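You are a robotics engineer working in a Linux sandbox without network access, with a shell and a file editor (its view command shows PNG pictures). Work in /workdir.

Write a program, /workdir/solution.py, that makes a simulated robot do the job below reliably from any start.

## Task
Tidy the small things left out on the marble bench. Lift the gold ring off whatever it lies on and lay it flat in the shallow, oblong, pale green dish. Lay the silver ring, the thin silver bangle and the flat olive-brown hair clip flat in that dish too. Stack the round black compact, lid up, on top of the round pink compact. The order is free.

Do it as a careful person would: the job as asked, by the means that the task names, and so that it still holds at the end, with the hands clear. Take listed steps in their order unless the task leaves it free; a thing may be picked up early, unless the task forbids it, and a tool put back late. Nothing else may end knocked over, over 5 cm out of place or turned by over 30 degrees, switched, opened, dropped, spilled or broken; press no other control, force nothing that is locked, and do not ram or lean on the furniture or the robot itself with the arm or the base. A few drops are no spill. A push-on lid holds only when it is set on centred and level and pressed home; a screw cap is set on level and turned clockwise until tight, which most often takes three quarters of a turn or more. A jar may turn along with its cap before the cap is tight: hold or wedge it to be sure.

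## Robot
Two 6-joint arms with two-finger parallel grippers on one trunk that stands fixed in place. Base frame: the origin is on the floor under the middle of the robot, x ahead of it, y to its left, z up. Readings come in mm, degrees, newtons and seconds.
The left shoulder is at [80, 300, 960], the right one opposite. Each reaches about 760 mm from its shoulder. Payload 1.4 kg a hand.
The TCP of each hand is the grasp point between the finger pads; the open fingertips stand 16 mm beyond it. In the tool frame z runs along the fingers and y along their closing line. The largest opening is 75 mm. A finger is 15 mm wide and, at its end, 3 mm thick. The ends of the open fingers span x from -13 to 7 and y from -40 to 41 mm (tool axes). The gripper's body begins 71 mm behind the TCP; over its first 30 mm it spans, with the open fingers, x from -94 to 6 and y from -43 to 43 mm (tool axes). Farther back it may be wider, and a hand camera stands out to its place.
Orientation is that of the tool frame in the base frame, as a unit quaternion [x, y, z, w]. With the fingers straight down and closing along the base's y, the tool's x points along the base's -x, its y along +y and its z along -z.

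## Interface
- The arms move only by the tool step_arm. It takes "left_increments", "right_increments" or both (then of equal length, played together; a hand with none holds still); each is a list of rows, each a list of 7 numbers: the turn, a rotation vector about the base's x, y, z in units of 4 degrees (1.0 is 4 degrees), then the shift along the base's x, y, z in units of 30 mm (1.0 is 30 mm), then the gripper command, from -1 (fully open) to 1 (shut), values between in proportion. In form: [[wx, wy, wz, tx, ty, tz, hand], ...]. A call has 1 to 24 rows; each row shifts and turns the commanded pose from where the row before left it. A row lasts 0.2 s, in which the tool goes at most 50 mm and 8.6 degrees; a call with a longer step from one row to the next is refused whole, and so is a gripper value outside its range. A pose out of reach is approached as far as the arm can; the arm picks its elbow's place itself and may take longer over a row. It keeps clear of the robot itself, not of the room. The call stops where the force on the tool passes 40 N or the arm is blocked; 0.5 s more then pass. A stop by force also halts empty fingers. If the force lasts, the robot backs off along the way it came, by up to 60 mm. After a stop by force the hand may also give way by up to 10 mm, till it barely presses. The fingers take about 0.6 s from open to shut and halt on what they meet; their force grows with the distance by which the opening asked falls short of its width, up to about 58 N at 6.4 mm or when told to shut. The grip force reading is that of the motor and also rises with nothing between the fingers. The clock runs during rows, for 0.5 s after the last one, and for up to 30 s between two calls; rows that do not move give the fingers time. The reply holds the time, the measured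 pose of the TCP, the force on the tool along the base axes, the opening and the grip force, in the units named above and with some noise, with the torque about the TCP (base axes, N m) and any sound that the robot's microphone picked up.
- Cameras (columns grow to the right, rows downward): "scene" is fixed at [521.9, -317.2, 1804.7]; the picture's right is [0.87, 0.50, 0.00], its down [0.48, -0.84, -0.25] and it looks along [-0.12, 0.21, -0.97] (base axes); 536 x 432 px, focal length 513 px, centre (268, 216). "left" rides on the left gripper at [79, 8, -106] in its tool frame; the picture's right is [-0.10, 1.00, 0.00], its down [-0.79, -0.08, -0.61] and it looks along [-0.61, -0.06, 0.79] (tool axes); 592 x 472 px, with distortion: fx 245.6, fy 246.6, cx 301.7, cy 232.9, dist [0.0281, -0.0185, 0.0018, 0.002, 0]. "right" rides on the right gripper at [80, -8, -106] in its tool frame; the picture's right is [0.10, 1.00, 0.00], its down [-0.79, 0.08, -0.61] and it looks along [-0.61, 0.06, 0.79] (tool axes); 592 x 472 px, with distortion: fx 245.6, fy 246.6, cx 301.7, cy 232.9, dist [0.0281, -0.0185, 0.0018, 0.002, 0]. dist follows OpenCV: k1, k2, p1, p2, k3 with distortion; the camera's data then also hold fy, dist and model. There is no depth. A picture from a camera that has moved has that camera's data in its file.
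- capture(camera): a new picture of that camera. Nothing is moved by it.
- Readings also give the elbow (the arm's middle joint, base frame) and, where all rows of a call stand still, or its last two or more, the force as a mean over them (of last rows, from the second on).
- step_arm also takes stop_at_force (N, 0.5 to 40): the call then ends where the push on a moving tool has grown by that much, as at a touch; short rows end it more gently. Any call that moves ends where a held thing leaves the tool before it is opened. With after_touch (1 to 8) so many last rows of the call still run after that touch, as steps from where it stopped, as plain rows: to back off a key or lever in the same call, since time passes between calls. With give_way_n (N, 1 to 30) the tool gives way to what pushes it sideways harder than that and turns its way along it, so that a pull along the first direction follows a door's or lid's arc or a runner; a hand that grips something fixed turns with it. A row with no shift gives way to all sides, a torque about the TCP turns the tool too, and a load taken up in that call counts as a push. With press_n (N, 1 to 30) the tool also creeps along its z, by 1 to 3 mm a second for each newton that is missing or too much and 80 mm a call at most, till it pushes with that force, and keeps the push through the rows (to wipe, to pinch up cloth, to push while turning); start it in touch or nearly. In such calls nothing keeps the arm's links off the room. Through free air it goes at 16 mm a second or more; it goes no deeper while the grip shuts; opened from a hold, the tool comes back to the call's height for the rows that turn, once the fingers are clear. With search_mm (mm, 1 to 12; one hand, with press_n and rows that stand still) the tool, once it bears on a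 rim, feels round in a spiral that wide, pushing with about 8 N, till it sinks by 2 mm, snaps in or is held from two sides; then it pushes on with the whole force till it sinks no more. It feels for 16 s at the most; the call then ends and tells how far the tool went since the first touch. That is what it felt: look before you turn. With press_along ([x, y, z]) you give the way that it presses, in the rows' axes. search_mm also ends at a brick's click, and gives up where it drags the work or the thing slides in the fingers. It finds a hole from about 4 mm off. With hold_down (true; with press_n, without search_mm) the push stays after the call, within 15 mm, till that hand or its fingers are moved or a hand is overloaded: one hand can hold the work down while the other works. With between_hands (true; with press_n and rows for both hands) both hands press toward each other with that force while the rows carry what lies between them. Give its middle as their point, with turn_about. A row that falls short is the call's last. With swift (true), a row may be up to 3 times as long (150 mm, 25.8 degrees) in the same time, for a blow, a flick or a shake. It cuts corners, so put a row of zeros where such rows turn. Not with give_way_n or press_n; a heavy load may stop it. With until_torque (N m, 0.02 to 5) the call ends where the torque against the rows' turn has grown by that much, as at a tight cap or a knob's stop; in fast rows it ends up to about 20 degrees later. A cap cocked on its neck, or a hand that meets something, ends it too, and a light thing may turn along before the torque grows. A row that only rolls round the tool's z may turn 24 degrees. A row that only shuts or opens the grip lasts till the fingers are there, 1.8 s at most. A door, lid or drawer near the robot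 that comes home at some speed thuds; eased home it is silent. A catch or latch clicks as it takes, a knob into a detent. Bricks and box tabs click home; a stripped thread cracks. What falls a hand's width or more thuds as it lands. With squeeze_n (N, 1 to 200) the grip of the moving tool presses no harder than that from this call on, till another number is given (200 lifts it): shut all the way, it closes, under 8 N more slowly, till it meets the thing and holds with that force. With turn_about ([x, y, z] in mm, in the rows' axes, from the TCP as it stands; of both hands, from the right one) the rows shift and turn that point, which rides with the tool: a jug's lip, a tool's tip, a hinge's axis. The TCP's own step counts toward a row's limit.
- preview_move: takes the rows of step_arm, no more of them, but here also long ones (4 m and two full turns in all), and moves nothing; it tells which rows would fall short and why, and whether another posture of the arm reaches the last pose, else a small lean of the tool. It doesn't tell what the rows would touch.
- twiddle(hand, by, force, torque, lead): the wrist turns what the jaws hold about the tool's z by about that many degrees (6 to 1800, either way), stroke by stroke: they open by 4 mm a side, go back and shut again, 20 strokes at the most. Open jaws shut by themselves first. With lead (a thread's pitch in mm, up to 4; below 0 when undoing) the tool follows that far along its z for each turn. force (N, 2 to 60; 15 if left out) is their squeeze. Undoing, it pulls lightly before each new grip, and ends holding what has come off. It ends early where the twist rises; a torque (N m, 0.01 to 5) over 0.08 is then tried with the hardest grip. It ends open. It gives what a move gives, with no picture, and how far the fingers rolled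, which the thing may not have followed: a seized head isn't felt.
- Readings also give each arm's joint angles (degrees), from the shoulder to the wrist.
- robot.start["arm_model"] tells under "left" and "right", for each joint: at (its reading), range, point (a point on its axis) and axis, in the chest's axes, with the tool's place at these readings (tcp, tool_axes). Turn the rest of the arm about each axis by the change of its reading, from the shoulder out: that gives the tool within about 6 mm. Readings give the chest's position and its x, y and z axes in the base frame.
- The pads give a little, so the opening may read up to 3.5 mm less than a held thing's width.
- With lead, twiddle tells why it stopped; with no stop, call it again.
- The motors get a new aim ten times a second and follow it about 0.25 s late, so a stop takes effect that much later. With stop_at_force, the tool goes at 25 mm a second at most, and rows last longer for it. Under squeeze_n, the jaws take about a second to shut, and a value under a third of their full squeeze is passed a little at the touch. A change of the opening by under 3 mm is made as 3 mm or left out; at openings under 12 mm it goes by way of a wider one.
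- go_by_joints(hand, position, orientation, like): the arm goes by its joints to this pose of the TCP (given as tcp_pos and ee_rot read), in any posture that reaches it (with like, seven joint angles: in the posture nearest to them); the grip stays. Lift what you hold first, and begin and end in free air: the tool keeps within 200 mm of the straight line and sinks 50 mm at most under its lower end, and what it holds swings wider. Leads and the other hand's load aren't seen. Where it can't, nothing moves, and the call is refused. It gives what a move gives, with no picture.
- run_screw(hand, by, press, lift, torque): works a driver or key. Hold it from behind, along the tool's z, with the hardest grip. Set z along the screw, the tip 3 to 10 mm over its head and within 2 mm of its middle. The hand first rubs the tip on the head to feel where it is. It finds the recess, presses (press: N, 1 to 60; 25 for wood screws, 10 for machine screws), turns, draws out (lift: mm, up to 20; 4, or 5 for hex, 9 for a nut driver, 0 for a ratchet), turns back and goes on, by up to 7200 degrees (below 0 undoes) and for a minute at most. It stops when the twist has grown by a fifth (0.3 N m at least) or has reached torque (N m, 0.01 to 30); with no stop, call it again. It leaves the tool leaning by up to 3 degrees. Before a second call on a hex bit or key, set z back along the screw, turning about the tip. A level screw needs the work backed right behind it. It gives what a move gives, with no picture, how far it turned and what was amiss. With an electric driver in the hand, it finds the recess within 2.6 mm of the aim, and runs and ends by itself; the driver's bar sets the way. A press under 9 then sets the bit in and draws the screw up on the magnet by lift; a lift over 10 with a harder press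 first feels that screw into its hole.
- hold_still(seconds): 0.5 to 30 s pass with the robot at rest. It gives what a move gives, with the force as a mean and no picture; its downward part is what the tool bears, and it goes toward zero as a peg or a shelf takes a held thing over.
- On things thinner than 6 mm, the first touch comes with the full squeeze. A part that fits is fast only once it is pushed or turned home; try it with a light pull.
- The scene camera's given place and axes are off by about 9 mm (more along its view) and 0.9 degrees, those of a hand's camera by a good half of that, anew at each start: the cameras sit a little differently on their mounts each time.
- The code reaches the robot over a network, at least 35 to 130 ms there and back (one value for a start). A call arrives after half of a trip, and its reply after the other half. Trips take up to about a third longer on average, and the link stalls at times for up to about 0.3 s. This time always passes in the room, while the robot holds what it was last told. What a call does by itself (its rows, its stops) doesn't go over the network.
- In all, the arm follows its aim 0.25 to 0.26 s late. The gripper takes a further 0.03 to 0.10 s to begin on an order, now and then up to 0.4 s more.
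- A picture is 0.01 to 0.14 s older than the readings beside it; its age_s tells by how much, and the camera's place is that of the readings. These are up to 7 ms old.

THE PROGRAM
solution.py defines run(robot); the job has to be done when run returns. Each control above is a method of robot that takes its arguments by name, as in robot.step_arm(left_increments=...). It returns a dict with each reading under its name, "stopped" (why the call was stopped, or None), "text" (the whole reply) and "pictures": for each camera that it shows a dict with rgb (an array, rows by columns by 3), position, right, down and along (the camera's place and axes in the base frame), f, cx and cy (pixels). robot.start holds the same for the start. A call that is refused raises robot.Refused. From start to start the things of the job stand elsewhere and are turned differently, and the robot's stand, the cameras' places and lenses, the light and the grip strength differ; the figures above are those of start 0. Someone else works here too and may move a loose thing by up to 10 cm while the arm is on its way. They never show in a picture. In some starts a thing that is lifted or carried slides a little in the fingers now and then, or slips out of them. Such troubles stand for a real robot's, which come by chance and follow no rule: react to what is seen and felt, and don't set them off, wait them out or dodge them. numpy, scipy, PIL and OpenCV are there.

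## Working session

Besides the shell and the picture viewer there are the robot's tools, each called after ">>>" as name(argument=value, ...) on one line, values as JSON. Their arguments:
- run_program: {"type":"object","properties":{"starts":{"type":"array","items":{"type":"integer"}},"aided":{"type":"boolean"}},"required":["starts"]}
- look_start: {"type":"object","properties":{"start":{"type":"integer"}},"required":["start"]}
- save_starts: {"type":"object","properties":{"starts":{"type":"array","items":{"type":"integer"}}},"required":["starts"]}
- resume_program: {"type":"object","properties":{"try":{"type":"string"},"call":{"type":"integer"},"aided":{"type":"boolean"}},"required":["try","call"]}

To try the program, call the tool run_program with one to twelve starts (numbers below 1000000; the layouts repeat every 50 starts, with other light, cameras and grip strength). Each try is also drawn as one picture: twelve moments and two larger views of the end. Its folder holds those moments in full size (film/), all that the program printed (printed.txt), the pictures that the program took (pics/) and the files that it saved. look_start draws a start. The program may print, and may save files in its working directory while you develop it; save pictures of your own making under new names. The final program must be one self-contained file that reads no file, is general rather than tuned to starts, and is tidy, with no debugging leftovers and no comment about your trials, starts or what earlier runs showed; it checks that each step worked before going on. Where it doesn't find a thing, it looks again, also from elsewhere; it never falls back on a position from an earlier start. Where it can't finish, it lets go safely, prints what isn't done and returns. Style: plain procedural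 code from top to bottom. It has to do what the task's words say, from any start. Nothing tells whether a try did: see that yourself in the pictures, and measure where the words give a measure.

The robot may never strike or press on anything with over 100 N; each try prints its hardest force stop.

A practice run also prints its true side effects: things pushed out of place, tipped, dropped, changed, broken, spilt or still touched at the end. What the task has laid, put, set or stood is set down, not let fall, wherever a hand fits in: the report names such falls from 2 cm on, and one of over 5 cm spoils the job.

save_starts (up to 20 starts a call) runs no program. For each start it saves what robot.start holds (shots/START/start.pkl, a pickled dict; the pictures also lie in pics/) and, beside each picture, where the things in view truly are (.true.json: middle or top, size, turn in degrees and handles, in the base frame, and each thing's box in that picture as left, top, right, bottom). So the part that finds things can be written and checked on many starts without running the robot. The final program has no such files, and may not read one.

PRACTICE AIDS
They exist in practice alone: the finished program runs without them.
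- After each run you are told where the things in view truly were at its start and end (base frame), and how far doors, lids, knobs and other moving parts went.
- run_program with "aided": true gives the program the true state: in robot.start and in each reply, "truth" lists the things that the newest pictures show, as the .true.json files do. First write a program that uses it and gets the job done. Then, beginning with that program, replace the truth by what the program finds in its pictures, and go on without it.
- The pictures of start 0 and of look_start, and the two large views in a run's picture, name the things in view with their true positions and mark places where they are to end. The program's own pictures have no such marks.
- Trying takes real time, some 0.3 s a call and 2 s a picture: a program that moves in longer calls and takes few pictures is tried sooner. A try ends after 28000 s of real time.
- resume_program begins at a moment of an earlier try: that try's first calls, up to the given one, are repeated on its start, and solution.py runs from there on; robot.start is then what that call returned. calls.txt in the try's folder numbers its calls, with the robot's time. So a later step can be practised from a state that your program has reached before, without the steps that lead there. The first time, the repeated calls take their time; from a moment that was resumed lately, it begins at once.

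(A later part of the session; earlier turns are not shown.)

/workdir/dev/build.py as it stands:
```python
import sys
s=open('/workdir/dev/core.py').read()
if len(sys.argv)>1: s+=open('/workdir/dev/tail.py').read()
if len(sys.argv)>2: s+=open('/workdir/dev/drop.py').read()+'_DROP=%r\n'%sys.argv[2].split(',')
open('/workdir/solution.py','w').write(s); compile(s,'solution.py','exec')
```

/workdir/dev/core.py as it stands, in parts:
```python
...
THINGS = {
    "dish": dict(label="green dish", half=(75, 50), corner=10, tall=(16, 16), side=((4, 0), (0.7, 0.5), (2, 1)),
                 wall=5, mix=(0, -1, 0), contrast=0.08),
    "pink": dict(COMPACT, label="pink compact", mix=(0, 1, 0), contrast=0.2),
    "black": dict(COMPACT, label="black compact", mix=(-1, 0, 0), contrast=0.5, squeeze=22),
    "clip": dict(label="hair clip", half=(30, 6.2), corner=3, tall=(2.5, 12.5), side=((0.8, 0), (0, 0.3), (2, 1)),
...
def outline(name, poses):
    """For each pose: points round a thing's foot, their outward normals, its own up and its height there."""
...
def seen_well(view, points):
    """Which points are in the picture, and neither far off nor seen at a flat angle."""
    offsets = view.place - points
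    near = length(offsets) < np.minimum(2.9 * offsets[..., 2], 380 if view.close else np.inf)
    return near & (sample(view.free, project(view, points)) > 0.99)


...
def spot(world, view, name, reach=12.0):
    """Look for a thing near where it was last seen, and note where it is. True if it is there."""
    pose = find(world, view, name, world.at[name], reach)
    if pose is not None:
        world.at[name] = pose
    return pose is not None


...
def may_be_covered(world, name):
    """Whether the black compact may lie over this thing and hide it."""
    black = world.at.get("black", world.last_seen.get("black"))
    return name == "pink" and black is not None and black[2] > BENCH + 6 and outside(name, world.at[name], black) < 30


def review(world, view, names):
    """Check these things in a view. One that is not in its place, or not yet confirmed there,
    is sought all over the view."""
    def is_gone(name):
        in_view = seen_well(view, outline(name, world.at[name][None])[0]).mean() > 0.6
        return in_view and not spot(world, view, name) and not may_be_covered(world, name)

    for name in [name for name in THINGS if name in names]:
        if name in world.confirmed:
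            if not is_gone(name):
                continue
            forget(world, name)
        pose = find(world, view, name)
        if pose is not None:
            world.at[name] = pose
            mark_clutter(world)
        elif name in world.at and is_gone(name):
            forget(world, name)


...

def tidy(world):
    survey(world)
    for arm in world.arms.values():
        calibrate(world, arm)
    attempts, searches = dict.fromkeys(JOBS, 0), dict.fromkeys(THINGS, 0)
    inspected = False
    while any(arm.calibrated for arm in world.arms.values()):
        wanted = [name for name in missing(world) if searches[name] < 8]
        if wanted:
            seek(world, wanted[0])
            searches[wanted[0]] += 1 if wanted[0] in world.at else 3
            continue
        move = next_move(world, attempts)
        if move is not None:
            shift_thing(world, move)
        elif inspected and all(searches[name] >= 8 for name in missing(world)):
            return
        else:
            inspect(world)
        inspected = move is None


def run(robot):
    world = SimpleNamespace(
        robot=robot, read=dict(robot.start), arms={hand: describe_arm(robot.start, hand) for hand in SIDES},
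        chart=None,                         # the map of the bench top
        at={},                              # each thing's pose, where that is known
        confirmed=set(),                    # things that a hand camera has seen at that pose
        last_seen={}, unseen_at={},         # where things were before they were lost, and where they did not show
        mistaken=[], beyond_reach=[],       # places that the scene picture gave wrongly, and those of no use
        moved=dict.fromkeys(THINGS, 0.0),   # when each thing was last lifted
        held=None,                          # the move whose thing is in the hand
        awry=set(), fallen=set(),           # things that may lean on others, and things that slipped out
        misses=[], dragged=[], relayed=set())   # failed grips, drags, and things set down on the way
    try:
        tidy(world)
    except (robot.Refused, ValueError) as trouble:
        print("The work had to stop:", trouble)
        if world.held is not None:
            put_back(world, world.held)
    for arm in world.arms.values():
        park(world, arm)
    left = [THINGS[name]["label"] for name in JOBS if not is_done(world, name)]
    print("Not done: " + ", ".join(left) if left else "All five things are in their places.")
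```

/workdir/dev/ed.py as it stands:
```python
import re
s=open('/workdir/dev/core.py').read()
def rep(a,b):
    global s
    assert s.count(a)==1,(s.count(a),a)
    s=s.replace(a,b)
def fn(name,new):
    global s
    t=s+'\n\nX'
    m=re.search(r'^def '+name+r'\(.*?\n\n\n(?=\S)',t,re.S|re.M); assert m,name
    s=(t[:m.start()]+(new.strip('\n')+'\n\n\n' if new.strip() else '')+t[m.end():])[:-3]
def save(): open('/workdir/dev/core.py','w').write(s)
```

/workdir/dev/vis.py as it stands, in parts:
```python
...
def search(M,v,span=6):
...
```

>>> run_program(starts=[160,161,162,163,164,165,166,167,168,169,200,210], aided=true)

```text
start 160: the program ran to its end; ended at 293 s after 184 calls; force stops 0; side effects: none; picture: runs/028_start160/film.png
truly, at the start (base frame, mm): gold ring middle [400.0, -20.0, 871.0], turned -90.0 degrees; jewellery dish top [515.0, -80.0, 854.0], turned -90.0 degrees; silver ring middle [366.0, -184.0, 853.0], turned 174.0 degrees; bangle middle [617.0, -220.0, 854.0], turned 92.0 degrees; hair clip middle [451.0, 198.0, 854.0], turned 25.0 degrees; powder compact middle [435.0, 110.0, 855.0], turned -81.0 degrees; powder compact middle [400.0, -20.0, 855.0], turned -90.0 degrees; compact lid middle [400.0, -20.0, 865.0], turned to -0.0 degrees (shut 0.0, open 115.0); compact lid middle [435.0, 110.0, 865.0], turned to -0.0 degrees (shut 0.0, open 115.0); hair clip jaw middle [453.0, 199.0, 857.0], turned to -0.0 degrees (shut 0.0, open 28.0); jewellery dish middle [515.0, -80.0, 858.0], turned -90.0 degrees; mixing cup middle [650.0, 120.0, 885.0], turned -90.0 degrees; travel bottle cap middle [660.0, 230.0, 968.0], turned -80.0 degrees; sponge middle [670.0, -310.0, 866.0]; travel bottle middle [660.0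, 230.0, 911.0], turned -80.0 degrees
truly, at the end (base frame, mm): gold ring middle [494.0, -60.0, 857.0], turned -83.0 degrees; jewellery dish top [515.0, -81.0, 854.0], turned -90.0 degrees; silver ring middle [517.0, -111.0, 857.0], turned 169.0 degrees; bangle middle [517.0, -109.0, 858.0], turned 152.0 degrees; hair clip middle [510.0, -33.0, 858.0], turned -7.0 degrees; powder compact middle [398.0, -21.0, 873.0], turned -149.0 degrees; powder compact middle [400.0, -20.0, 855.0], turned -90.0 degrees; Sunday lid middle [447.0, 546.0, 876.0], turned to -0.0 degrees (shut 0.0, open 120.0); Saturday lid middle [447.0, 581.0, 876.0], turned to -0.0 degrees (shut 0.0, open 120.0); weekly pill organiser middle [450.0, 650.0, 862.0], turned -90.0 degrees
truly, parts that move: compact lid turns from 0 (shut) to 115 (open) degrees: -0 at the start, -0 to -0 on the way, -0 at the end; compact lid turns from 0 (shut) to 115 (open) degrees: -0 at the start, -0 to -0 on the way, -0 at the end; hair clip jaw turns from 0 (shut) to 28 (open) degrees: -0 at the start, -0 to -0 on the way, -0 at the end; Sunday lid turns from 0 (shut) to 120 (open) degrees: -0 at the start, -0 to -0 on the way, -0 at the end; Saturday lid turns from 0 (shut) to 120 (open) degrees: -0 at the start, -0 to -0 on the way, -0 at the end; hand wash bottle pump slides from 0 (shut) to 12 (open) mm: -0 at the start, -0 to -0 on the way, -0 at the end; compact lid turns from 0 (shut) to 115 (open) degrees: -0 at the start, -0 to -0 on the way, -0 at the end; Friday lid turns from 0 (shut) to 120 (open) degrees: -0 at the start, -0 to -0 on the way, -0 at the end
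All five things are in their places.

start 161: the program ran to its end; ended at 275 s after 170 calls; force stops 0; side effects: none; picture: runs/028_start161/film.png
truly, at the start (base frame, mm): gold ring middle [450.0, 30.0, 871.0], turned -90.0 degrees; jewellery dish top [565.0, -30.0, 854.0], turned -90.0 degrees; silver ring middle [407.0, -143.0, 853.0], turned 74.0 degrees; bangle middle [573.0, -335.0, 854.0], turned 173.0 degrees; hair clip middle [550.0, 82.0, 854.0], turned 3.0 degrees; powder compact middle [515.0, 268.0, 855.0], turned -18.0 degrees; powder compact middle [450.0, 30.0, 855.0], turned -90.0 degrees; compact lid middle [450.0, 30.0, 865.0], turned to -0.0 degrees (shut 0.0, open 115.0); compact lid middle [515.0, 268.0, 865.0], turned to -0.0 degrees (shut 0.0, open 115.0); hair clip jaw middle [553.0, 82.0, 857.0], turned to -0.0 degrees (shut 0.0, open 28.0); jewellery dish middle [565.0, -30.0, 858.0], turned -90.0 degrees
truly, at the end (base frame, mm): gold ring middle [545.0, -8.0, 857.0], turned -133.0 degrees; jewellery dish top [564.0, -28.0, 854.0], turned -90.0 degrees; silver ring middle [565.0, -53.0, 857.0], turned 67.0 degrees; bangle middle [565.0, -54.0, 858.0], turned -135.0 degrees; hair clip middle [563.0, 16.0, 858.0], turned 2.0 degrees; powder compact middle [447.0, 31.0, 873.0], turned -55.0 degrees; powder compact middle [451.0, 30.0, 855.0], turned -90.0 degrees; Sunday lid middle [497.0, 596.0, 876.0], turned to -0.0 degrees (shut 0.0, open 120.0); Saturday lid middle [497.0, 631.0, 876.0], turned to -0.0 degrees (shut 0.0, open 120.0); Friday lid middle [497.0, 665.0, 876.0], turned to -0.0 degrees (shut 0.0, open 120.0); weekly pill organiser middle [500.0, 700.0, 862.0], turned -90.0 degrees
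truly, parts that move: compact lid turns from 0 (shut) to 115 (open) degrees: -0 at the start, -0 to -0 on the way, -0 at the end; compact lid turns from 0 (shut) to 115 (open) degrees: -0 at the start, -0 to -0 on the way, -0 at the end; hair clip jaw turns from 0 (shut) to 28 (open) degrees: -0 at the start, -0 to -0 on the way, -0 at the end; Sunday lid turns from 0 (shut) to 120 (open) degrees: -0 at the start, -0 to -0 on the way, -0 at the end; Saturday lid turns from 0 (shut) to 120 (open) degrees: -0 at the start, -0 to -0 on the way, -0 at the end; Friday lid turns from 0 (shut) to 120 (open) degrees: -0 at the start, -0 to -0 on the way, -0 at the end; compact lid turns from 0 (shut) to 115 (open) degrees: -0 at the start, -0 to -0 on the way, -0 at the end; Thursday lid turns from 0 (shut) to 120 (open) degrees: -0 at the start, -0 to -0 on the way, -0 at the end
All five things are in their places.

start 162: the program ran to its end; ended at 275 s after 170 calls; force stops 0; side effects: none; picture: runs/028_start162/film.png
truly, at the start (base frame, mm): gold ring middle [450.0, 30.0, 871.0], turned -90.0 degrees; jewellery dish top [565.0, -30.0, 854.0], turned -90.0 degrees; silver ring middle [568.0, -139.0, 853.0], turned -116.0 degrees; bangle middle [537.0, -317.0, 854.0], turned -30.0 degrees; hair clip middle [452.0, 233.0, 854.0], turned -92.0 degrees; powder compact middle [454.0, 134.0, 855.0], turned 66.0 degrees; powder compact middle [450.0, 30.0, 855.0], turned -90.0 degrees; compact lid middle [454.0, 134.0, 865.0], turned to -0.0 degrees (shut 0.0, open 115.0); compact lid middle [450.0, 30.0, 865.0], turned to -0.0 degrees (shut 0.0, open 115.0); hair clip jaw middle [452.0, 230.0, 857.0], turned to -0.0 degrees (shut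 0.0, open 28.0); jewellery dish middle [565.0, -30.0, 858.0], turned -90.0 degrees
truly, at the end (base frame, mm): gold ring middle [593.0, -9.0, 857.0], turned -97.0 degrees; jewellery dish top [566.0, -30.0, 854.0], turned -90.0 degrees; silver ring middle [560.0, -52.0, 857.0], turned -107.0 degrees; bangle middle [562.0, -52.0, 858.0], turned 16.0 degrees; hair clip middle [564.0, 17.0, 858.0], turned 0.0 degrees; powder compact middle [449.0, 29.0, 873.0], turned 55.0 degrees; powder compact middle [450.0, 30.0, 855.0], turned -90.0 degrees
truly, parts that move: compact lid turns from 0 (shut) to 115 (open) degrees: -0 at the start, -0 to -0 on the way, -0 at the end; compact lid turns from 0 (shut) to 115 (open) degrees: -0 at the start, -0 to -0 on the way, -0 at the end; hair clip jaw turns from 0 (shut) to 28 (open) degrees: -0 at the start, -0 to -0 on the way, -0 at the end; hand wash bottle pump slides from 0 (shut) to 12 (open) mm: -0 at the start, -0 to -0 on the way, -0 at the end; compact lid turns from 0 (shut) to 115 (open) degrees: -0 at the start, -0 to -0 on the way, -0 at the end; electric toothbrush button slides from 0 (shut) to 2 (open) mm: -0 at the start, -0 to -0 on the way, -0 at the end; Sunday lid turns from 0 (shut) to 120 (open) degrees: -0 at the start, -0 to -0 on the way, -0 at the end; Saturday lid turns from 0 (shut) to 120 (open) degrees: -0 at the start, -0 to -0 on the way, -0 at the end
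All five things are in their places.

start 163: the program ran to its end; ended at 274 s after 167 calls; force stops 0; side effects: none; picture: runs/028_start163/film.png
truly, at the start (base frame, mm): gold ring middle [450.0, 80.0, 871.0], turned -90.0 degrees; jewellery dish top [565.0, 20.0, 854.0], turned -90.0 degrees; silver ring middle [524.0, -139.0, 853.0], turned -90.0 degrees; bangle middle [601.0, -195.0, 854.0], turned 145.0 degrees; hair clip middle [473.0, 264.0, 854.0], turned 70.0 degrees; powder compact middle [555.0, 225.0, 855.0], turned 168.0 degrees; powder compact middle [450.0, 80.0, 855.0], turned -90.0 degrees; compact lid middle [450.0, 80.0, 865.0], turned to -0.0 degrees (shut 0.0, open 115.0); hair clip jaw middle [474.0, 266.0, 857.0], turned to -0.0 degrees (shut 0.0, open 28.0); compact lid middle [555.0, 225.0, 865.0], turned to -0.0 degrees (shut 0.0, open 115.0); jewellery dish middle [565.0, 20.0, 858.0], turned -90.0 degrees; mixing cup middle [700.0, 220.0, 885.0], turned -90.0 degrees
truly, at the end (base frame, mm): gold ring middle [547.0, 43.0, 857.0], turned -150.0 degrees; jewellery dish top [565.0, 20.0, 854.0], turned -90.0 degrees; silver ring middle [562.0, -4.0, 857.0], turned -77.0 degrees; bangle middle [563.0, -3.0, 858.0], turned 175.0 degrees; hair clip middle [564.0, 67.0, 858.0], turned -6.0 degrees; powder compact middle [447.0, 76.0, 873.0], turned 151.0 degrees; powder compact middle [452.0, 77.0, 855.0], turned -90.0 degrees
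truly, parts that move: compact lid turns from 0 (shut) to 115 (open) degrees: -0 at the start, -0 to -0 on the way, -0 at the end; hair clip jaw turns from 0 (shut) to 28 (open) degrees: -0 at the start, -0 to -0 on the way, -0 at the end; compact lid turns from 0 (shut) to 115 (open) degrees: -0 at the start, -0 to -0 on the way, -0 at the end; compact lid turns from 0 (shut) to 115 (open) degrees: -0 at the start, -0 to -0 on the way, -0 at the end; Sunday lid turns from 0 (shut) to 120 (open) degrees: -0 at the start, -0 to -0 on the way, -0 at the end; hand wash bottle pump slides from 0 (shut) to 12 (open) mm: -0 at the start, -0 to -0 on the way, -0 at the end; dental drawer slides from 0 (shut) to 336 (open) mm: 0 at the start, 0 to 0 on the way, 0 at the end; Saturday lid turns from 0 (shut) to 120 (open) degrees: -0 at the start, -0 to -0 on the way, -0 at the end
All five things are in their places.

start 164: the program ran to its end; ended at 300 s after 171 calls; force stops 0; side effects: none; picture: runs/028_start164/film.png
truly, at the start (base frame, mm): gold ring middle [550.0, 30.0, 871.0], turned -90.0 degrees; jewellery dish top [665.0, -30.0, 854.0], turned -90.0 degrees; silver ring middle [578.0, -129.0, 853.0], turned -173.0 degrees; bangle middle [646.0, -345.0, 854.0], turned 149.0 degrees; hair clip middle [525.0, 258.0, 854.0], turned -105.0 degrees; powder compact middle [663.0, 287.0, 855.0], turned 77.0 degrees; powder compact middle [550.0, 30.0, 855.0], turned -90.0 degrees; compact lid middle [550.0, 30.0, 865.0], turned to -0.0 degrees (shut 0.0, open 115.0); hair clip jaw middle [524.0, 255.0, 857.0], turned to -0.0 degrees (shut 0.0, open 28.0); jewellery dish middle [665.0, -30.0, 858.0], turned -90.0 degrees; sponge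 middle [820.0, -260.0, 866.0]
truly, at the end (base frame, mm): gold ring middle [639.0, -7.0, 857.0], turned -81.0 degrees; jewellery dish top [665.0, -30.0, 854.0], turned -90.0 degrees; silver ring middle [658.0, -50.0, 857.0], turned -169.0 degrees; bangle middle [664.0, -52.0, 858.0], turned 177.0 degrees; hair clip middle [661.0, 17.0, 858.0], turned 149.0 degrees; powder compact middle [548.0, 28.0, 873.0], turned 48.0 degrees; powder compact middle [550.0, 30.0, 855.0], turned -90.0 degrees
truly, parts that move: compact lid turns from 0 (shut) to 115 (open) degrees: -0 at the start, -0 to -0 on the way, -0 at the end; hair clip jaw turns from 0 (shut) to 28 (open) degrees: -0 at the start, -0 to -0 on the way, -0 at the end; Sunday lid turns from 0 (shut) to 120 (open) degrees: -0 at the start, -0 to -0 on the way, -0 at the end; compact lid turns from 0 (shut) to 115 (open) degrees: -0 at the start, -0 to -0 on the way, -0 at the end; compact lid turns from 0 (shut) to 115 (open) degrees: -0 at the start, -0 to -0 on the way, -0 at the end; hand wash bottle pump slides from 0 (shut) to 12 (open) mm: -0 at the start, -0 to -0 on the way, -0 at the end; dental drawer slides from 0 (shut) to 336 (open) mm: 0 at the start, 0 to 0 on the way, 0 at the end; electric toothbrush button slides from 0 (shut) to 2 (open) mm: -0 at the start, -0 to -0 on the way, -0 at the end
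All five things are in their places.

start 165: the program ran to its end; ended at 279 s after 170 calls; force stops 0; side effects: none; picture: runs/028_start165/film.png
truly, at the start (base frame, mm): gold ring middle [450.0, 30.0, 871.0], turned -90.0 degrees; jewellery dish top [565.0, -30.0, 854.0], turned -90.0 degrees; silver ring middle [399.0, -127.0, 853.0], turned -91.0 degrees; bangle middle [535.0, -257.0, 854.0], turned 6.0 degrees; hair clip middle [465.0, 250.0, 854.0], turned 90.0 degrees; powder compact middle [543.0, 234.0, 855.0], turned 45.0 degrees; powder compact middle [450.0, 30.0, 855.0], turned -90.0 degrees; compact lid middle [450.0, 30.0, 865.0], turned to -0.0 degrees (shut 0.0, open 115.0); hair clip jaw middle [465.0, 253.0, 857.0], turned to -0.0 degrees (shut 0.0, open 28.0); jewellery dish middle [565.0, -30.0, 858.0], turned -90.0 degrees; sponge middle [720.0, -260.0, 866.0]; compact lid middle [543.0, 234.0, 865.0], turned to -0.0 degrees (shut 0.0, open 115.0); face cloth middle [757.0, -442.0, 853.0], its own corners [[658.0, -338.0, 853.0], [652.0, -536.0, 853.0], [851.0, -542.0, 853.0], [857.0, -345.0, 853.0]], 100% lying open; dental drawer middle [567.0, -615.0, 697.0], slid to 0.0 (shut 0.0, open 336.0); rechargeable battery middle [822.0, -212.0, 875.0], turned 50.0 degrees
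truly, at the end (base frame, mm): gold ring middle [585.0, -13.0, 857.0], turned -84.0 degrees; jewellery dish top [565.0, -30.0, 854.0], turned -90.0 degrees; silver ring middle [558.0, -60.0, 857.0], turned -88.0 degrees; bangle middle [558.0, -57.0, 858.0], turned 45.0 degrees; hair clip middle [558.0, 16.0, 858.0], turned -180.0 degrees; powder compact middle [450.0, 30.0, 873.0], turned 17.0 degrees; powder compact middle [450.0, 30.0, 855.0], turned -90.0 degrees
truly, parts that move: compact lid turns from 0 (shut) to 115 (open) degrees: -0 at the start, -0 to -0 on the way, -0 at the end; hair clip jaw turns from 0 (shut) to 28 (open) degrees: -0 at the start, -0 to -0 on the way, -0 at the end; compact lid turns from 0 (shut) to 115 (open) degrees: -0 at the start, -0 to -0 on the way, -0 at the end; dental drawer slides from 0 (shut) to 336 (open) mm: 0 at the start, 0 to 0 on the way, 0 at the end; compact lid turns from 0 (shut) to 115 (open) degrees: -0 at the start, -0 to -0 on the way, -0 at the end; hand wash bottle pump slides from 0 (shut) to 12 (open) mm: -0 at the start, -0 to -0 on the way, -0 at the end; electric toothbrush button slides from 0 (shut) to 2 (open) mm: -0 at the start, -0 to -0 on the way, -0 at the end; Sunday lid turns from 0 (shut) to 120 (open) degrees: -0 at the start, -0 to -0 on the way, -0 at the end
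All five things are in their places.

start 166: the program ran to its end; ended at 277 s after 171 calls; force stops 0; side effects: none; picture: runs/028_start166/film.png
truly, at the start (base frame, mm): gold ring middle [450.0, 30.0, 871.0], turned -90.0 degrees; jewellery dish top [565.0, -30.0, 854.0], turned -90.0 degrees; silver ring middle [472.0, -220.0, 853.0], turned -61.0 degrees; bangle middle [566.0, -352.0, 854.0], turned 170.0 degrees; hair clip middle [436.0, 261.0, 854.0], turned 66.0 degrees; powder compact middle [572.0, 154.0, 855.0], turned 40.0 degrees; powder compact middle [450.0, 30.0, 855.0], turned -90.0 degrees; compact lid middle [450.0, 30.0, 865.0], turned to -0.0 degrees (shut 0.0, open 115.0); hair clip jaw middle [437.0, 263.0, 857.0], turned to -0.0 degrees (shut 0.0, open 28.0); compact lid middle [572.0, 154.0, 865.0], turned to -0.0 degrees (shut 0.0, open 115.0); jewellery dish middle [565.0, -30.0, 858.0], turned -90.0 degrees
truly, at the end (base frame, mm): gold ring middle [586.0, -9.0, 857.0], turned -73.0 degrees; jewellery dish top [565.0, -30.0, 854.0], turned -90.0 degrees; silver ring middle [561.0, -56.0, 857.0], turned -47.0 degrees; bangle middle [560.0, -53.0, 858.0], turned -149.0 degrees; hair clip middle [559.0, 18.0, 858.0], turned 4.0 degrees; powder compact middle [449.0, 30.0, 873.0], turned 21.0 degrees; powder compact middle [451.0, 31.0, 855.0], turned -90.0 degrees
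truly, parts that move: compact lid turns from 0 (shut) to 115 (open) degrees: -0 at the start, -0 to -0 on the way, -0 at the end; hair clip jaw turns from 0 (shut) to 28 (open) degrees: -0 at the start, -0 to -0 on the way, -0 at the end; compact lid turns from 0 (shut) to 115 (open) degrees: -0 at the start, -0 to -0 on the way, -0 at the end; compact lid turns from 0 (shut) to 115 (open) degrees: -0 at the start, -0 to -0 on the way, -0 at the end; hand wash bottle pump slides from 0 (shut) to 12 (open) mm: -0 at the start, -0 to -0 on the way, -0 at the end; electric toothbrush button slides from 0 (shut) to 2 (open) mm: -0 at the start, -0 to -0 on the way, -0 at the end; Sunday lid turns from 0 (shut) to 120 (open) degrees: -0 at the start, -0 to -0 on the way, -0 at the end; Saturday lid turns from 0 (shut) to 120 (open) degrees: -0 at the start, -0 to -0 on the way, -0 at the end
All five things are in their places.

start 167: the program ran to its end; ended at 276 s after 175 calls; force stops 0; side effects: none; picture: runs/028_start167/film.png
truly, at the start (base frame, mm): gold ring middle [450.0, 30.0, 871.0], turned -90.0 degrees; jewellery dish top [565.0, -30.0, 854.0], turned -90.0 degrees; silver ring middle [412.0, -58.0, 853.0], turned -102.0 degrees; bangle middle [544.0, -169.0, 854.0], turned 157.0 degrees; hair clip middle [557.0, 89.0, 854.0], turned 180.0 degrees; powder compact middle [507.0, 243.0, 855.0], turned -123.0 degrees; powder compact middle [450.0, 30.0, 855.0], turned -90.0 degrees; compact lid middle [450.0, 30.0, 865.0], turned to -0.0 degrees (shut 0.0, open 115.0); compact lid middle [507.0, 243.0, 865.0], turned to -0.0 degrees (shut 0.0, open 115.0); hair clip jaw middle [554.0, 89.0, 857.0], turned to -0.0 degrees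 (shut 0.0, open 28.0); jewellery dish middle [565.0, -30.0, 858.0], turned -90.0 degrees
truly, at the end (base frame, mm): gold ring middle [587.0, -16.0, 857.0], turned -89.0 degrees; jewellery dish top [565.0, -30.0, 854.0], turned -90.0 degrees; silver ring middle [563.0, -63.0, 857.0], turned -119.0 degrees; bangle middle [561.0, -58.0, 858.0], turned -173.0 degrees; hair clip middle [560.0, 17.0, 858.0], turned 179.0 degrees; powder compact middle [450.0, 28.0, 873.0], turned -151.0 degrees; powder compact middle [450.0, 31.0, 855.0], turned -90.0 degrees; Sunday lid middle [497.0, 596.0, 876.0], turned to -0.0 degrees (shut 0.0, open 120.0); Saturday lid middle [497.0, 631.0, 876.0], turned to -0.0 degrees (shut 0.0, open 120.0); Friday lid middle [497.0, 665.0, 876.0], turned to -0.0 degrees (shut 0.0, open 120.0); Thursday lid middle [497.0, 700.0, 876.0], turned to -0.0 degrees (shut 0.0, open 120.0); weekly pill organiser middle [500.0, 700.0, 862.0], turned -90.0 degrees; Wednesday lid middle [497.0, 734.0, 876.0], turned to -0.0 degrees (shut 0.0, open 120.0)
truly, parts that move: compact lid turns from 0 (shut) to 115 (open) degrees: -0 at the start, -0 to -0 on the way, -0 at the end; compact lid turns from 0 (shut) to 115 (open) degrees: -0 at the start, -0 to -0 on the way, -0 at the end; hair clip jaw turns from 0 (shut) to 28 (open) degrees: -0 at the start, -0 to -0 on the way, -0 at the end; compact lid turns from 0 (shut) to 115 (open) degrees: -0 at the start, -0 to -0 on the way, -0 at the end; Sunday lid turns from 0 (shut) to 120 (open) degrees: -0 at the start, -0 to -0 on the way, -0 at the end; Saturday lid turns from 0 (shut) to 120 (open) degrees: -0 at the start, -0 to -0 on the way, -0 at the end; Friday lid turns from 0 (shut) to 120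 (open) degrees: -0 at the start, -0 to -0 on the way, -0 at the end; Thursday lid turns from 0 (shut) to 120 (open) degrees: -0 at the start, -0 to -0 on the way, -0 at the end
All five things are in their places.

start 168: the program ran to its end; ended at 272 s after 164 calls; force stops 0; side effects: none; picture: runs/028_start168/film.png
truly, at the start (base frame, mm): gold ring middle [400.0, 30.0, 871.0], turned -90.0 degrees; jewellery dish top [515.0, -30.0, 854.0], turned -90.0 degrees; silver ring middle [368.0, -88.0, 853.0], turned 39.0 degrees; bangle middle [472.0, -309.0, 854.0], turned -174.0 degrees; hair clip middle [357.0, 146.0, 854.0], turned -29.0 degrees; powder compact middle [463.0, 221.0, 855.0], turned 57.0 degrees; powder compact middle [400.0, 30.0, 855.0], turned -90.0 degrees; hair clip jaw middle [359.0, 145.0, 857.0], turned to -0.0 degrees (shut 0.0, open 28.0); compact lid middle [400.0, 30.0, 865.0], turned to -0.0 degrees (shut 0.0, open 115.0); compact lid middle [463.0, 221.0, 865.0], turned to -0.0 degrees (shut 0.0, open 115.0); jewellery dish middle [515.0, -30.0, 858.0], turned -90.0 degrees; mixing cup middle [650.0, 170.0, 885.0], turned -90.0 degrees; travel bottle cap middle [660.0, 280.0, 968.0], turned -80.0 degrees
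truly, at the end (base frame, mm): gold ring middle [533.0, -8.0, 857.0], turned -73.0 degrees; jewellery dish top [515.0, -30.0, 854.0], turned -90.0 degrees; silver ring middle [519.0, -63.0, 857.0], turned 24.0 degrees; bangle middle [516.0, -58.0, 858.0], turned -130.0 degrees; hair clip middle [507.0, 19.0, 858.0], turned -1.0 degrees; powder compact middle [399.0, 28.0, 873.0], turned 34.0 degrees; powder compact middle [402.0, 30.0, 855.0], turned -90.0 degrees
truly, parts that move: hair clip jaw turns from 0 (shut) to 28 (open) degrees: -0 at the start, -0 to -0 on the way, -0 at the end; compact lid turns from 0 (shut) to 115 (open) degrees: -0 at the start, -0 to -0 on the way, -0 at the end; compact lid turns from 0 (shut) to 115 (open) degrees: -0 at the start, -0 to -0 on the way, -0 at the end; Sunday lid turns from 0 (shut) to 120 (open) degrees: -0 at the start, -0 to -0 on the way, -0 at the end; compact lid turns from 0 (shut) to 115 (open) degrees: -0 at the start, -0 to -0 on the way, -0 at the end; hand wash bottle pump slides from 0 (shut) to 12 (open) mm: -0 at the start, -0 to -0 on the way, -0 at the end; electric toothbrush button slides from 0 (shut) to 2 (open) mm: -0 at the start, -0 to -0 on the way, -0 at the end; Saturday lid turns from 0 (shut) to 120 (open) degrees: -0 at the start, -0 to -0 on the way, -0 at the end
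All five things are in their places.

start 169: the program ran to its end; ended at 289 s after 172 calls; force stops 0; side effects: none; picture: runs/028_start169/film.png
truly, at the start (base frame, mm): gold ring middle [550.0, 130.0, 871.0], turned -90.0 degrees; jewellery dish top [665.0, 70.0, 854.0], turned -90.0 degrees; silver ring middle [495.0, -27.0, 853.0], turned -131.0 degrees; bangle middle [536.0, -186.0, 854.0], turned 32.0 degrees; hair clip middle [650.0, 330.0, 854.0], turned 142.0 degrees; powder compact middle [541.0, 233.0, 855.0], turned 41.0 degrees; powder compact middle [550.0, 130.0, 855.0], turned -90.0 degrees; compact lid middle [541.0, 233.0, 865.0], turned to -0.0 degrees (shut 0.0, open 115.0); compact lid middle [550.0, 130.0, 865.0], turned to -0.0 degrees (shut 0.0, open 115.0); dental drawer middle [667.0, -515.0, 697.0], slid to 0.0 (shut 0.0, open 336.0); jewellery dish middle [665.0, 70.0, 858.0], turned -90.0 degrees; hair clip jaw middle [648.0, 332.0, 857.0], turned to -0.0 degrees (shut 0.0, open 28.0); sponge middle [820.0, -160.0, 866.0]
truly, at the end (base frame, mm): gold ring middle [643.0, 44.0, 857.0], turned -98.0 degrees; jewellery dish top [665.0, 70.0, 854.0], turned -90.0 degrees; silver ring middle [661.0, 92.0, 857.0], turned -104.0 degrees; bangle middle [663.0, 92.0, 858.0], turned 88.0 degrees; hair clip middle [663.0, 16.0, 858.0], turned 177.0 degrees; powder compact middle [548.0, 127.0, 873.0], turned 30.0 degrees; powder compact middle [550.0, 129.0, 855.0], turned -90.0 degrees
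truly, parts that move: compact lid turns from 0 (shut) to 115 (open) degrees: -0 at the start, -0 to -0 on the way, -0 at the end; compact lid turns from 0 (shut) to 115 (open) degrees: -0 at the start, -0 to -0 on the way, -0 at the end; dental drawer slides from 0 (shut) to 336 (open) mm: 0 at the start, 0 to 0 on the way, 0 at the end; hair clip jaw turns from 0 (shut) to 28 (open) degrees: -0 at the start, -0 to -0 on the way, -0 at the end; compact lid turns from 0 (shut) to 115 (open) degrees: -0 at the start, -0 to -0 on the way, -0 at the end; body care cupboard door turns from 0 (shut) to 95 (open) degrees: 0 at the start, 0 to 0 on the way, 0 at the end; compact lid turns from 0 (shut) to 115 (open) degrees: -0 at the start, -0 to -0 on the way, -0 at the end; compact lid turns from 0 (shut) to 115 (open) degrees: -0 at the start, -0 to -0 on the way, -0 at the end
All five things are in their places.

start 200: the program ran to its end; ended at 283 s after 169 calls; force stops 0; side effects: none; picture: runs/028_start200/film.png
truly, at the start (base frame, mm): gold ring middle [450.0, -20.0, 871.0], turned -90.0 degrees; jewellery dish top [565.0, -80.0, 854.0], turned -90.0 degrees; silver ring middle [394.0, -155.0, 853.0], turned 171.0 degrees; bangle middle [505.0, -343.0, 854.0], turned -126.0 degrees; hair clip middle [527.0, 191.0, 854.0], turned -160.0 degrees; powder compact middle [567.0, 65.0, 855.0], turned -70.0 degrees; powder compact middle [450.0, -20.0, 855.0], turned -90.0 degrees; compact lid middle [450.0, -20.0, 865.0], turned to -0.0 degrees (shut 0.0, open 115.0); hair clip jaw middle [525.0, 190.0, 857.0], turned to -0.0 degrees (shut 0.0, open 28.0); jewellery dish middle [565.0, -80.0, 858.0], turned -90.0 degrees;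 Sunday lid middle [497.0, 546.0, 876.0], turned to -0.0 degrees (shut 0.0, open 120.0); Saturday lid middle [497.0, 581.0, 876.0], turned to -0.0 degrees (shut 0.0, open 120.0); compact lid middle [567.0, 65.0, 865.0], turned to -0.0 degrees (shut 0.0, open 115.0); Friday lid middle [497.0, 615.0, 876.0], turned to -0.0 degrees (shut 0.0, open 120.0); travel bottle cap middle [710.0, 230.0, 968.0], turned -80.0 degrees; Thursday lid middle [497.0, 650.0, 876.0], turned to -0.0 degrees (shut 0.0, open 120.0)
truly, at the end (base frame, mm): gold ring middle [588.0, -66.0, 857.0], turned -85.0 degrees; jewellery dish top [565.0, -80.0, 854.0], turned -90.0 degrees; silver ring middle [562.0, -105.0, 857.0], turned 167.0 degrees; bangle middle [560.0, -104.0, 858.0], turned -81.0 degrees; hair clip middle [560.0, -33.0, 858.0], turned 176.0 degrees; powder compact middle [449.0, -21.0, 873.0], turned -86.0 degrees; powder compact middle [451.0, -20.0, 855.0], turned -90.0 degrees; Sunday lid middle [497.0, 546.0, 876.0], turned to -0.0 degrees (shut 0.0, open 120.0); Saturday lid middle [497.0, 581.0, 876.0], turned to -0.0 degrees (shut 0.0, open 120.0); Friday lid middle [497.0, 615.0, 876.0], turned to -0.0 degrees (shut 0.0, open 120.0); weekly pill organiser middle [500.0, 650.0, 862.0], turned -90.0 degrees
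truly, parts that move: compact lid turns from 0 (shut) to 115 (open) degrees: -0 at the start, -0 to -0 on the way, -0 at the end; hair clip jaw turns from 0 (shut) to 28 (open) degrees: -0 at the start, -0 to -0 on the way, -0 at the end; Sunday lid turns from 0 (shut) to 120 (open) degrees: -0 at the start, -0 to -0 on the way, -0 at the end; Saturday lid turns from 0 (shut) to 120 (open) degrees: -0 at the start, -0 to -0 on the way, -0 at the end; compact lid turns from 0 (shut) to 115 (open) degrees: -0 at the start, -0 to -0 on the way, -0 at the end; Friday lid turns from 0 (shut) to 120 (open) degrees: -0 at the start, -0 to -0 on the way, -0 at the end; Thursday lid turns from 0 (shut) to 120 (open) degrees: -0 at the start, -0 to -0 on the way, -0 at the end; Wednesday lid turns from 0 (shut) to 120 (open) degrees: -0 at the start, -0 to -0 on the way, -0 at the end
All five things are in their places.

start 210: the program ran to its end; ended at 286 s after 178 calls; force stops 0; side effects: none; picture: runs/028_start210/film.png
truly, at the start (base frame, mm): gold ring middle [400.0, -20.0, 871.0], turned -90.0 degrees; jewellery dish top [515.0, -80.0, 854.0], turned -90.0 degrees; silver ring middle [366.0, -184.0, 853.0], turned 174.0 degrees; bangle middle [617.0, -220.0, 854.0], turned 92.0 degrees; hair clip middle [451.0, 198.0, 854.0], turned 25.0 degrees; powder compact middle [435.0, 110.0, 855.0], turned -81.0 degrees; powder compact middle [400.0, -20.0, 855.0], turned -90.0 degrees; compact lid middle [400.0, -20.0, 865.0], turned to -0.0 degrees (shut 0.0, open 115.0); compact lid middle [435.0, 110.0, 865.0], turned to -0.0 degrees (shut 0.0, open 115.0); hair clip jaw middle [453.0, 199.0, 857.0], turned to -0.0 degrees (shut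 0.0, open 28.0); jewellery dish middle [515.0, -80.0, 858.0], turned -90.0 degrees; mixing cup middle [650.0, 120.0, 885.0], turned -90.0 degrees; travel bottle cap middle [660.0, 230.0, 968.0], turned -80.0 degrees; sponge middle [670.0, -310.0, 866.0]; travel bottle middle [660.0, 230.0, 911.0], turned -80.0 degrees
truly, at the end (base frame, mm): gold ring middle [514.0, -61.0, 857.0], turned -57.0 degrees; jewellery dish top [515.0, -80.0, 854.0], turned -90.0 degrees; silver ring middle [514.0, -115.0, 857.0], turned 174.0 degrees; bangle middle [514.0, -109.0, 858.0], turned 154.0 degrees; hair clip middle [506.0, -36.0, 858.0], turned -5.0 degrees; powder compact middle [399.0, -21.0, 873.0], turned -97.0 degrees; powder compact middle [400.0, -20.0, 855.0], turned -90.0 degrees
truly, parts that move: compact lid turns from 0 (shut) to 115 (open) degrees: -0 at the start, -0 to -0 on the way, -0 at the end; compact lid turns from 0 (shut) to 115 (open) degrees: -0 at the start, -0 to -0 on the way, -0 at the end; hair clip jaw turns from 0 (shut) to 28 (open) degrees: -0 at the start, -0 to -0 on the way, -0 at the end; Sunday lid turns from 0 (shut) to 120 (open) degrees: -0 at the start, -0 to -0 on the way, -0 at the end; Saturday lid turns from 0 (shut) to 120 (open) degrees: -0 at the start, -0 to -0 on the way, -0 at the end; hand wash bottle pump slides from 0 (shut) to 12 (open) mm: -0 at the start, -0 to -0 on the way, -0 at the end; electric toothbrush button slides from 0 (shut) to 2 (open) mm: -0 at the start, -0 to -0 on the way, -0 at the end; Friday lid turns from 0 (shut) to 120 (open) degrees: -0 at the start, -0 to -0 on the way, -0 at the end
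All five things are in their places.
```

```bash
cd /workdir; python3 dev/chk.py 028 | cut -c1-170; python3 dev/build.py; diff solution.py dev/core.py && echo same; python3 -m pyflakes solution.py 2>&1 | head; grep -n "print\|open(" solution.py
```

```text
start160 b 4/10 c 5/12 s 24/17 g 8/10 stack 2.2 dz 18 | fit 0.46 F 12 ; c139 APPROACH failed black
start161 b 6/6 c 9/6 s 28/18 g 10/6 stack 4.1 dz 18 | fit 0.70 F 12
start162 b 3/9 c 8/9 s 23/17 g 2/9 stack 1.4 dz 18 | fit 0.66 F 13
start163 b 5/4 c 9/8 s 26/18 g 11/5 stack 5.1 dz 18 | fit 0.71 F 12
start164 b 6/7 c -2/15 s 22/13 g 3/7 stack 2.8 dz 18 | fit 0.74 F 13
start165 b 0/7 c 3/12 s 22/16 g 9/8 stack 0.0 dz 18 | fit 0.42 F 12
start166 b 2/7 c 4/12 s 25/16 g 8/7 stack 2.2 dz 18 | fit 0.72 F 15
start167 b 3/5 c 5/16 s 21/14 g 7/5 stack 3.0 dz 18 | fit 0.74 F 15
start168 b 4/8 c 2/9 s 21/13 g 11/9 stack 3.6 dz 18 | fit 0.72 F 10
start169 b 5/8 c 4/10 s 25/17 g 7/8 stack 2.8 dz 18 | fit 0.68 F 16
start200 b 2/3 c 5/14 s 26/17 g 6/3 stack 2.2 dz 18 | fit 0.70 F 12
start210 b 3/4 c 1/7 s 19/13 g 28/4 stack 1.4 dz 18 | fit 0.59 F 13 ; c50 APPROACH failed clip
same
python3.13: No module named pyflakes
1643:        print("The work had to stop:", trouble)
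1649:    print("Not done: " + ", ".join(left) if left else "All five things are in their places.")
```

```bash
cd /workdir/dev; cat > p.py <<'E'
from ed import *
rep('''        chart=None,                         # the map of the bench top
        at={},                              # each thing's pose, where that is known
        confirmed=set(),                    # things that a hand camera has seen at that pose
        last_seen={}, unseen_at={},         # where things were before they were lost, and where they did not show
        mistaken=[], beyond_reach=[],       # places that the scene picture gave wrongly, and those of no use
        moved=dict.fromkeys(THINGS, 0.0),   # when each thing was last lifted
        held=None,                          # the move whose thing is in the hand
        awry=set(), fallen=set(),           # things that may lean on others, and things that slipped out
        misses=[], dragged=[], relayed=set())   # failed grips, drags, and things set down on the way
''','''        chart=None,                             # the map of the bench top
        at={},                                  # each thing's pose, where that is known
        confirmed=set(),                        # things that a hand camera has seen at that pose
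        last_seen={}, unseen_at={},             # where things were before they were lost, and where they did not show
        mistaken=[], beyond_reach=[],           # places that the scene picture gave wrongly, and those of no use
        moved=dict.fromkeys(THINGS, 0.0),       # when each thing was last lifted
        held=None,                              # the move whose thing is in the hand
        awry=set(), fallen=set(),               # things that may lean on others, and things that slipped out
        misses=[], dragged=[], relayed=set())   # failed grips, drags, and things set down on the way
''')
rep('except (robot.Refused, ValueError) as trouble:','except (robot.Refused, ValueError, cv2.error) as trouble:')
rep('''    def is_gone(name):
        in_view = seen_well(view, outline(name, world.at[name][None])[0]).mean() > 0.6
        return in_view and not spot(world, view, name) and not may_be_covered(world, name)

''','')
rep('''def review(world, view, names):''','''def is_gone(world, view, name):
    """Whether a view shows the thing's place without the thing. If it is there, its pose is updated."""
    in_view = seen_well(view, outline(name, world.at[name][None])[0]).mean() > 0.6
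    return in_view and not spot(world, view, name) and not may_be_covered(world, name)


def review(world, view, names):''')
rep('if not is_gone(name):','if not is_gone(world, view, name):')
rep('name in world.at and is_gone(name):','name in world.at and is_gone(world, view, name):')
rep('''def tidy(world):
''','''def tidy(world):
    """Seek what is missing and move what is out of place, till a close look finds nothing more to do."""
''')
save()
E
python3 p.py; cd ..; python3 dev/build.py; awk 'length>120{print FILENAME": "FNR}' solution.py; python3 - <<'E'
import ast,re
s=open('/workdir/solution.py').read(); t=ast.parse(s)
for n in t.body:
    names=[n.name] if isinstance(n,ast.FunctionDef) else [x.id for x in n.targets] if isinstance(n,ast.Assign) else []
    for k in names:
        if len(re.findall(r'\b'+k+r'\b',s))<2: print('unused',k)
    if isinstance(n,ast.FunctionDef):
        st={x.id for x in ast.walk(n) if isinstance(x,ast.Name) and isinstance(x.ctx,ast.Store)}|{a.arg for a in n.args.args}; ld={x.id for x in ast.walk(n) if isinstance(x,ast.Name) and isinstance(x.ctx,ast.Load)}
        if st-ld-{'_'}: print(n.name,st-ld-{'_'})
print(len(s.split('\n')), [l for l in s.split('\n') if re.search(r'truth|trial|debug|TODO|earlier',l)])
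E
cp dev/core.py bak/core14.py
```

```text
1653 []
```

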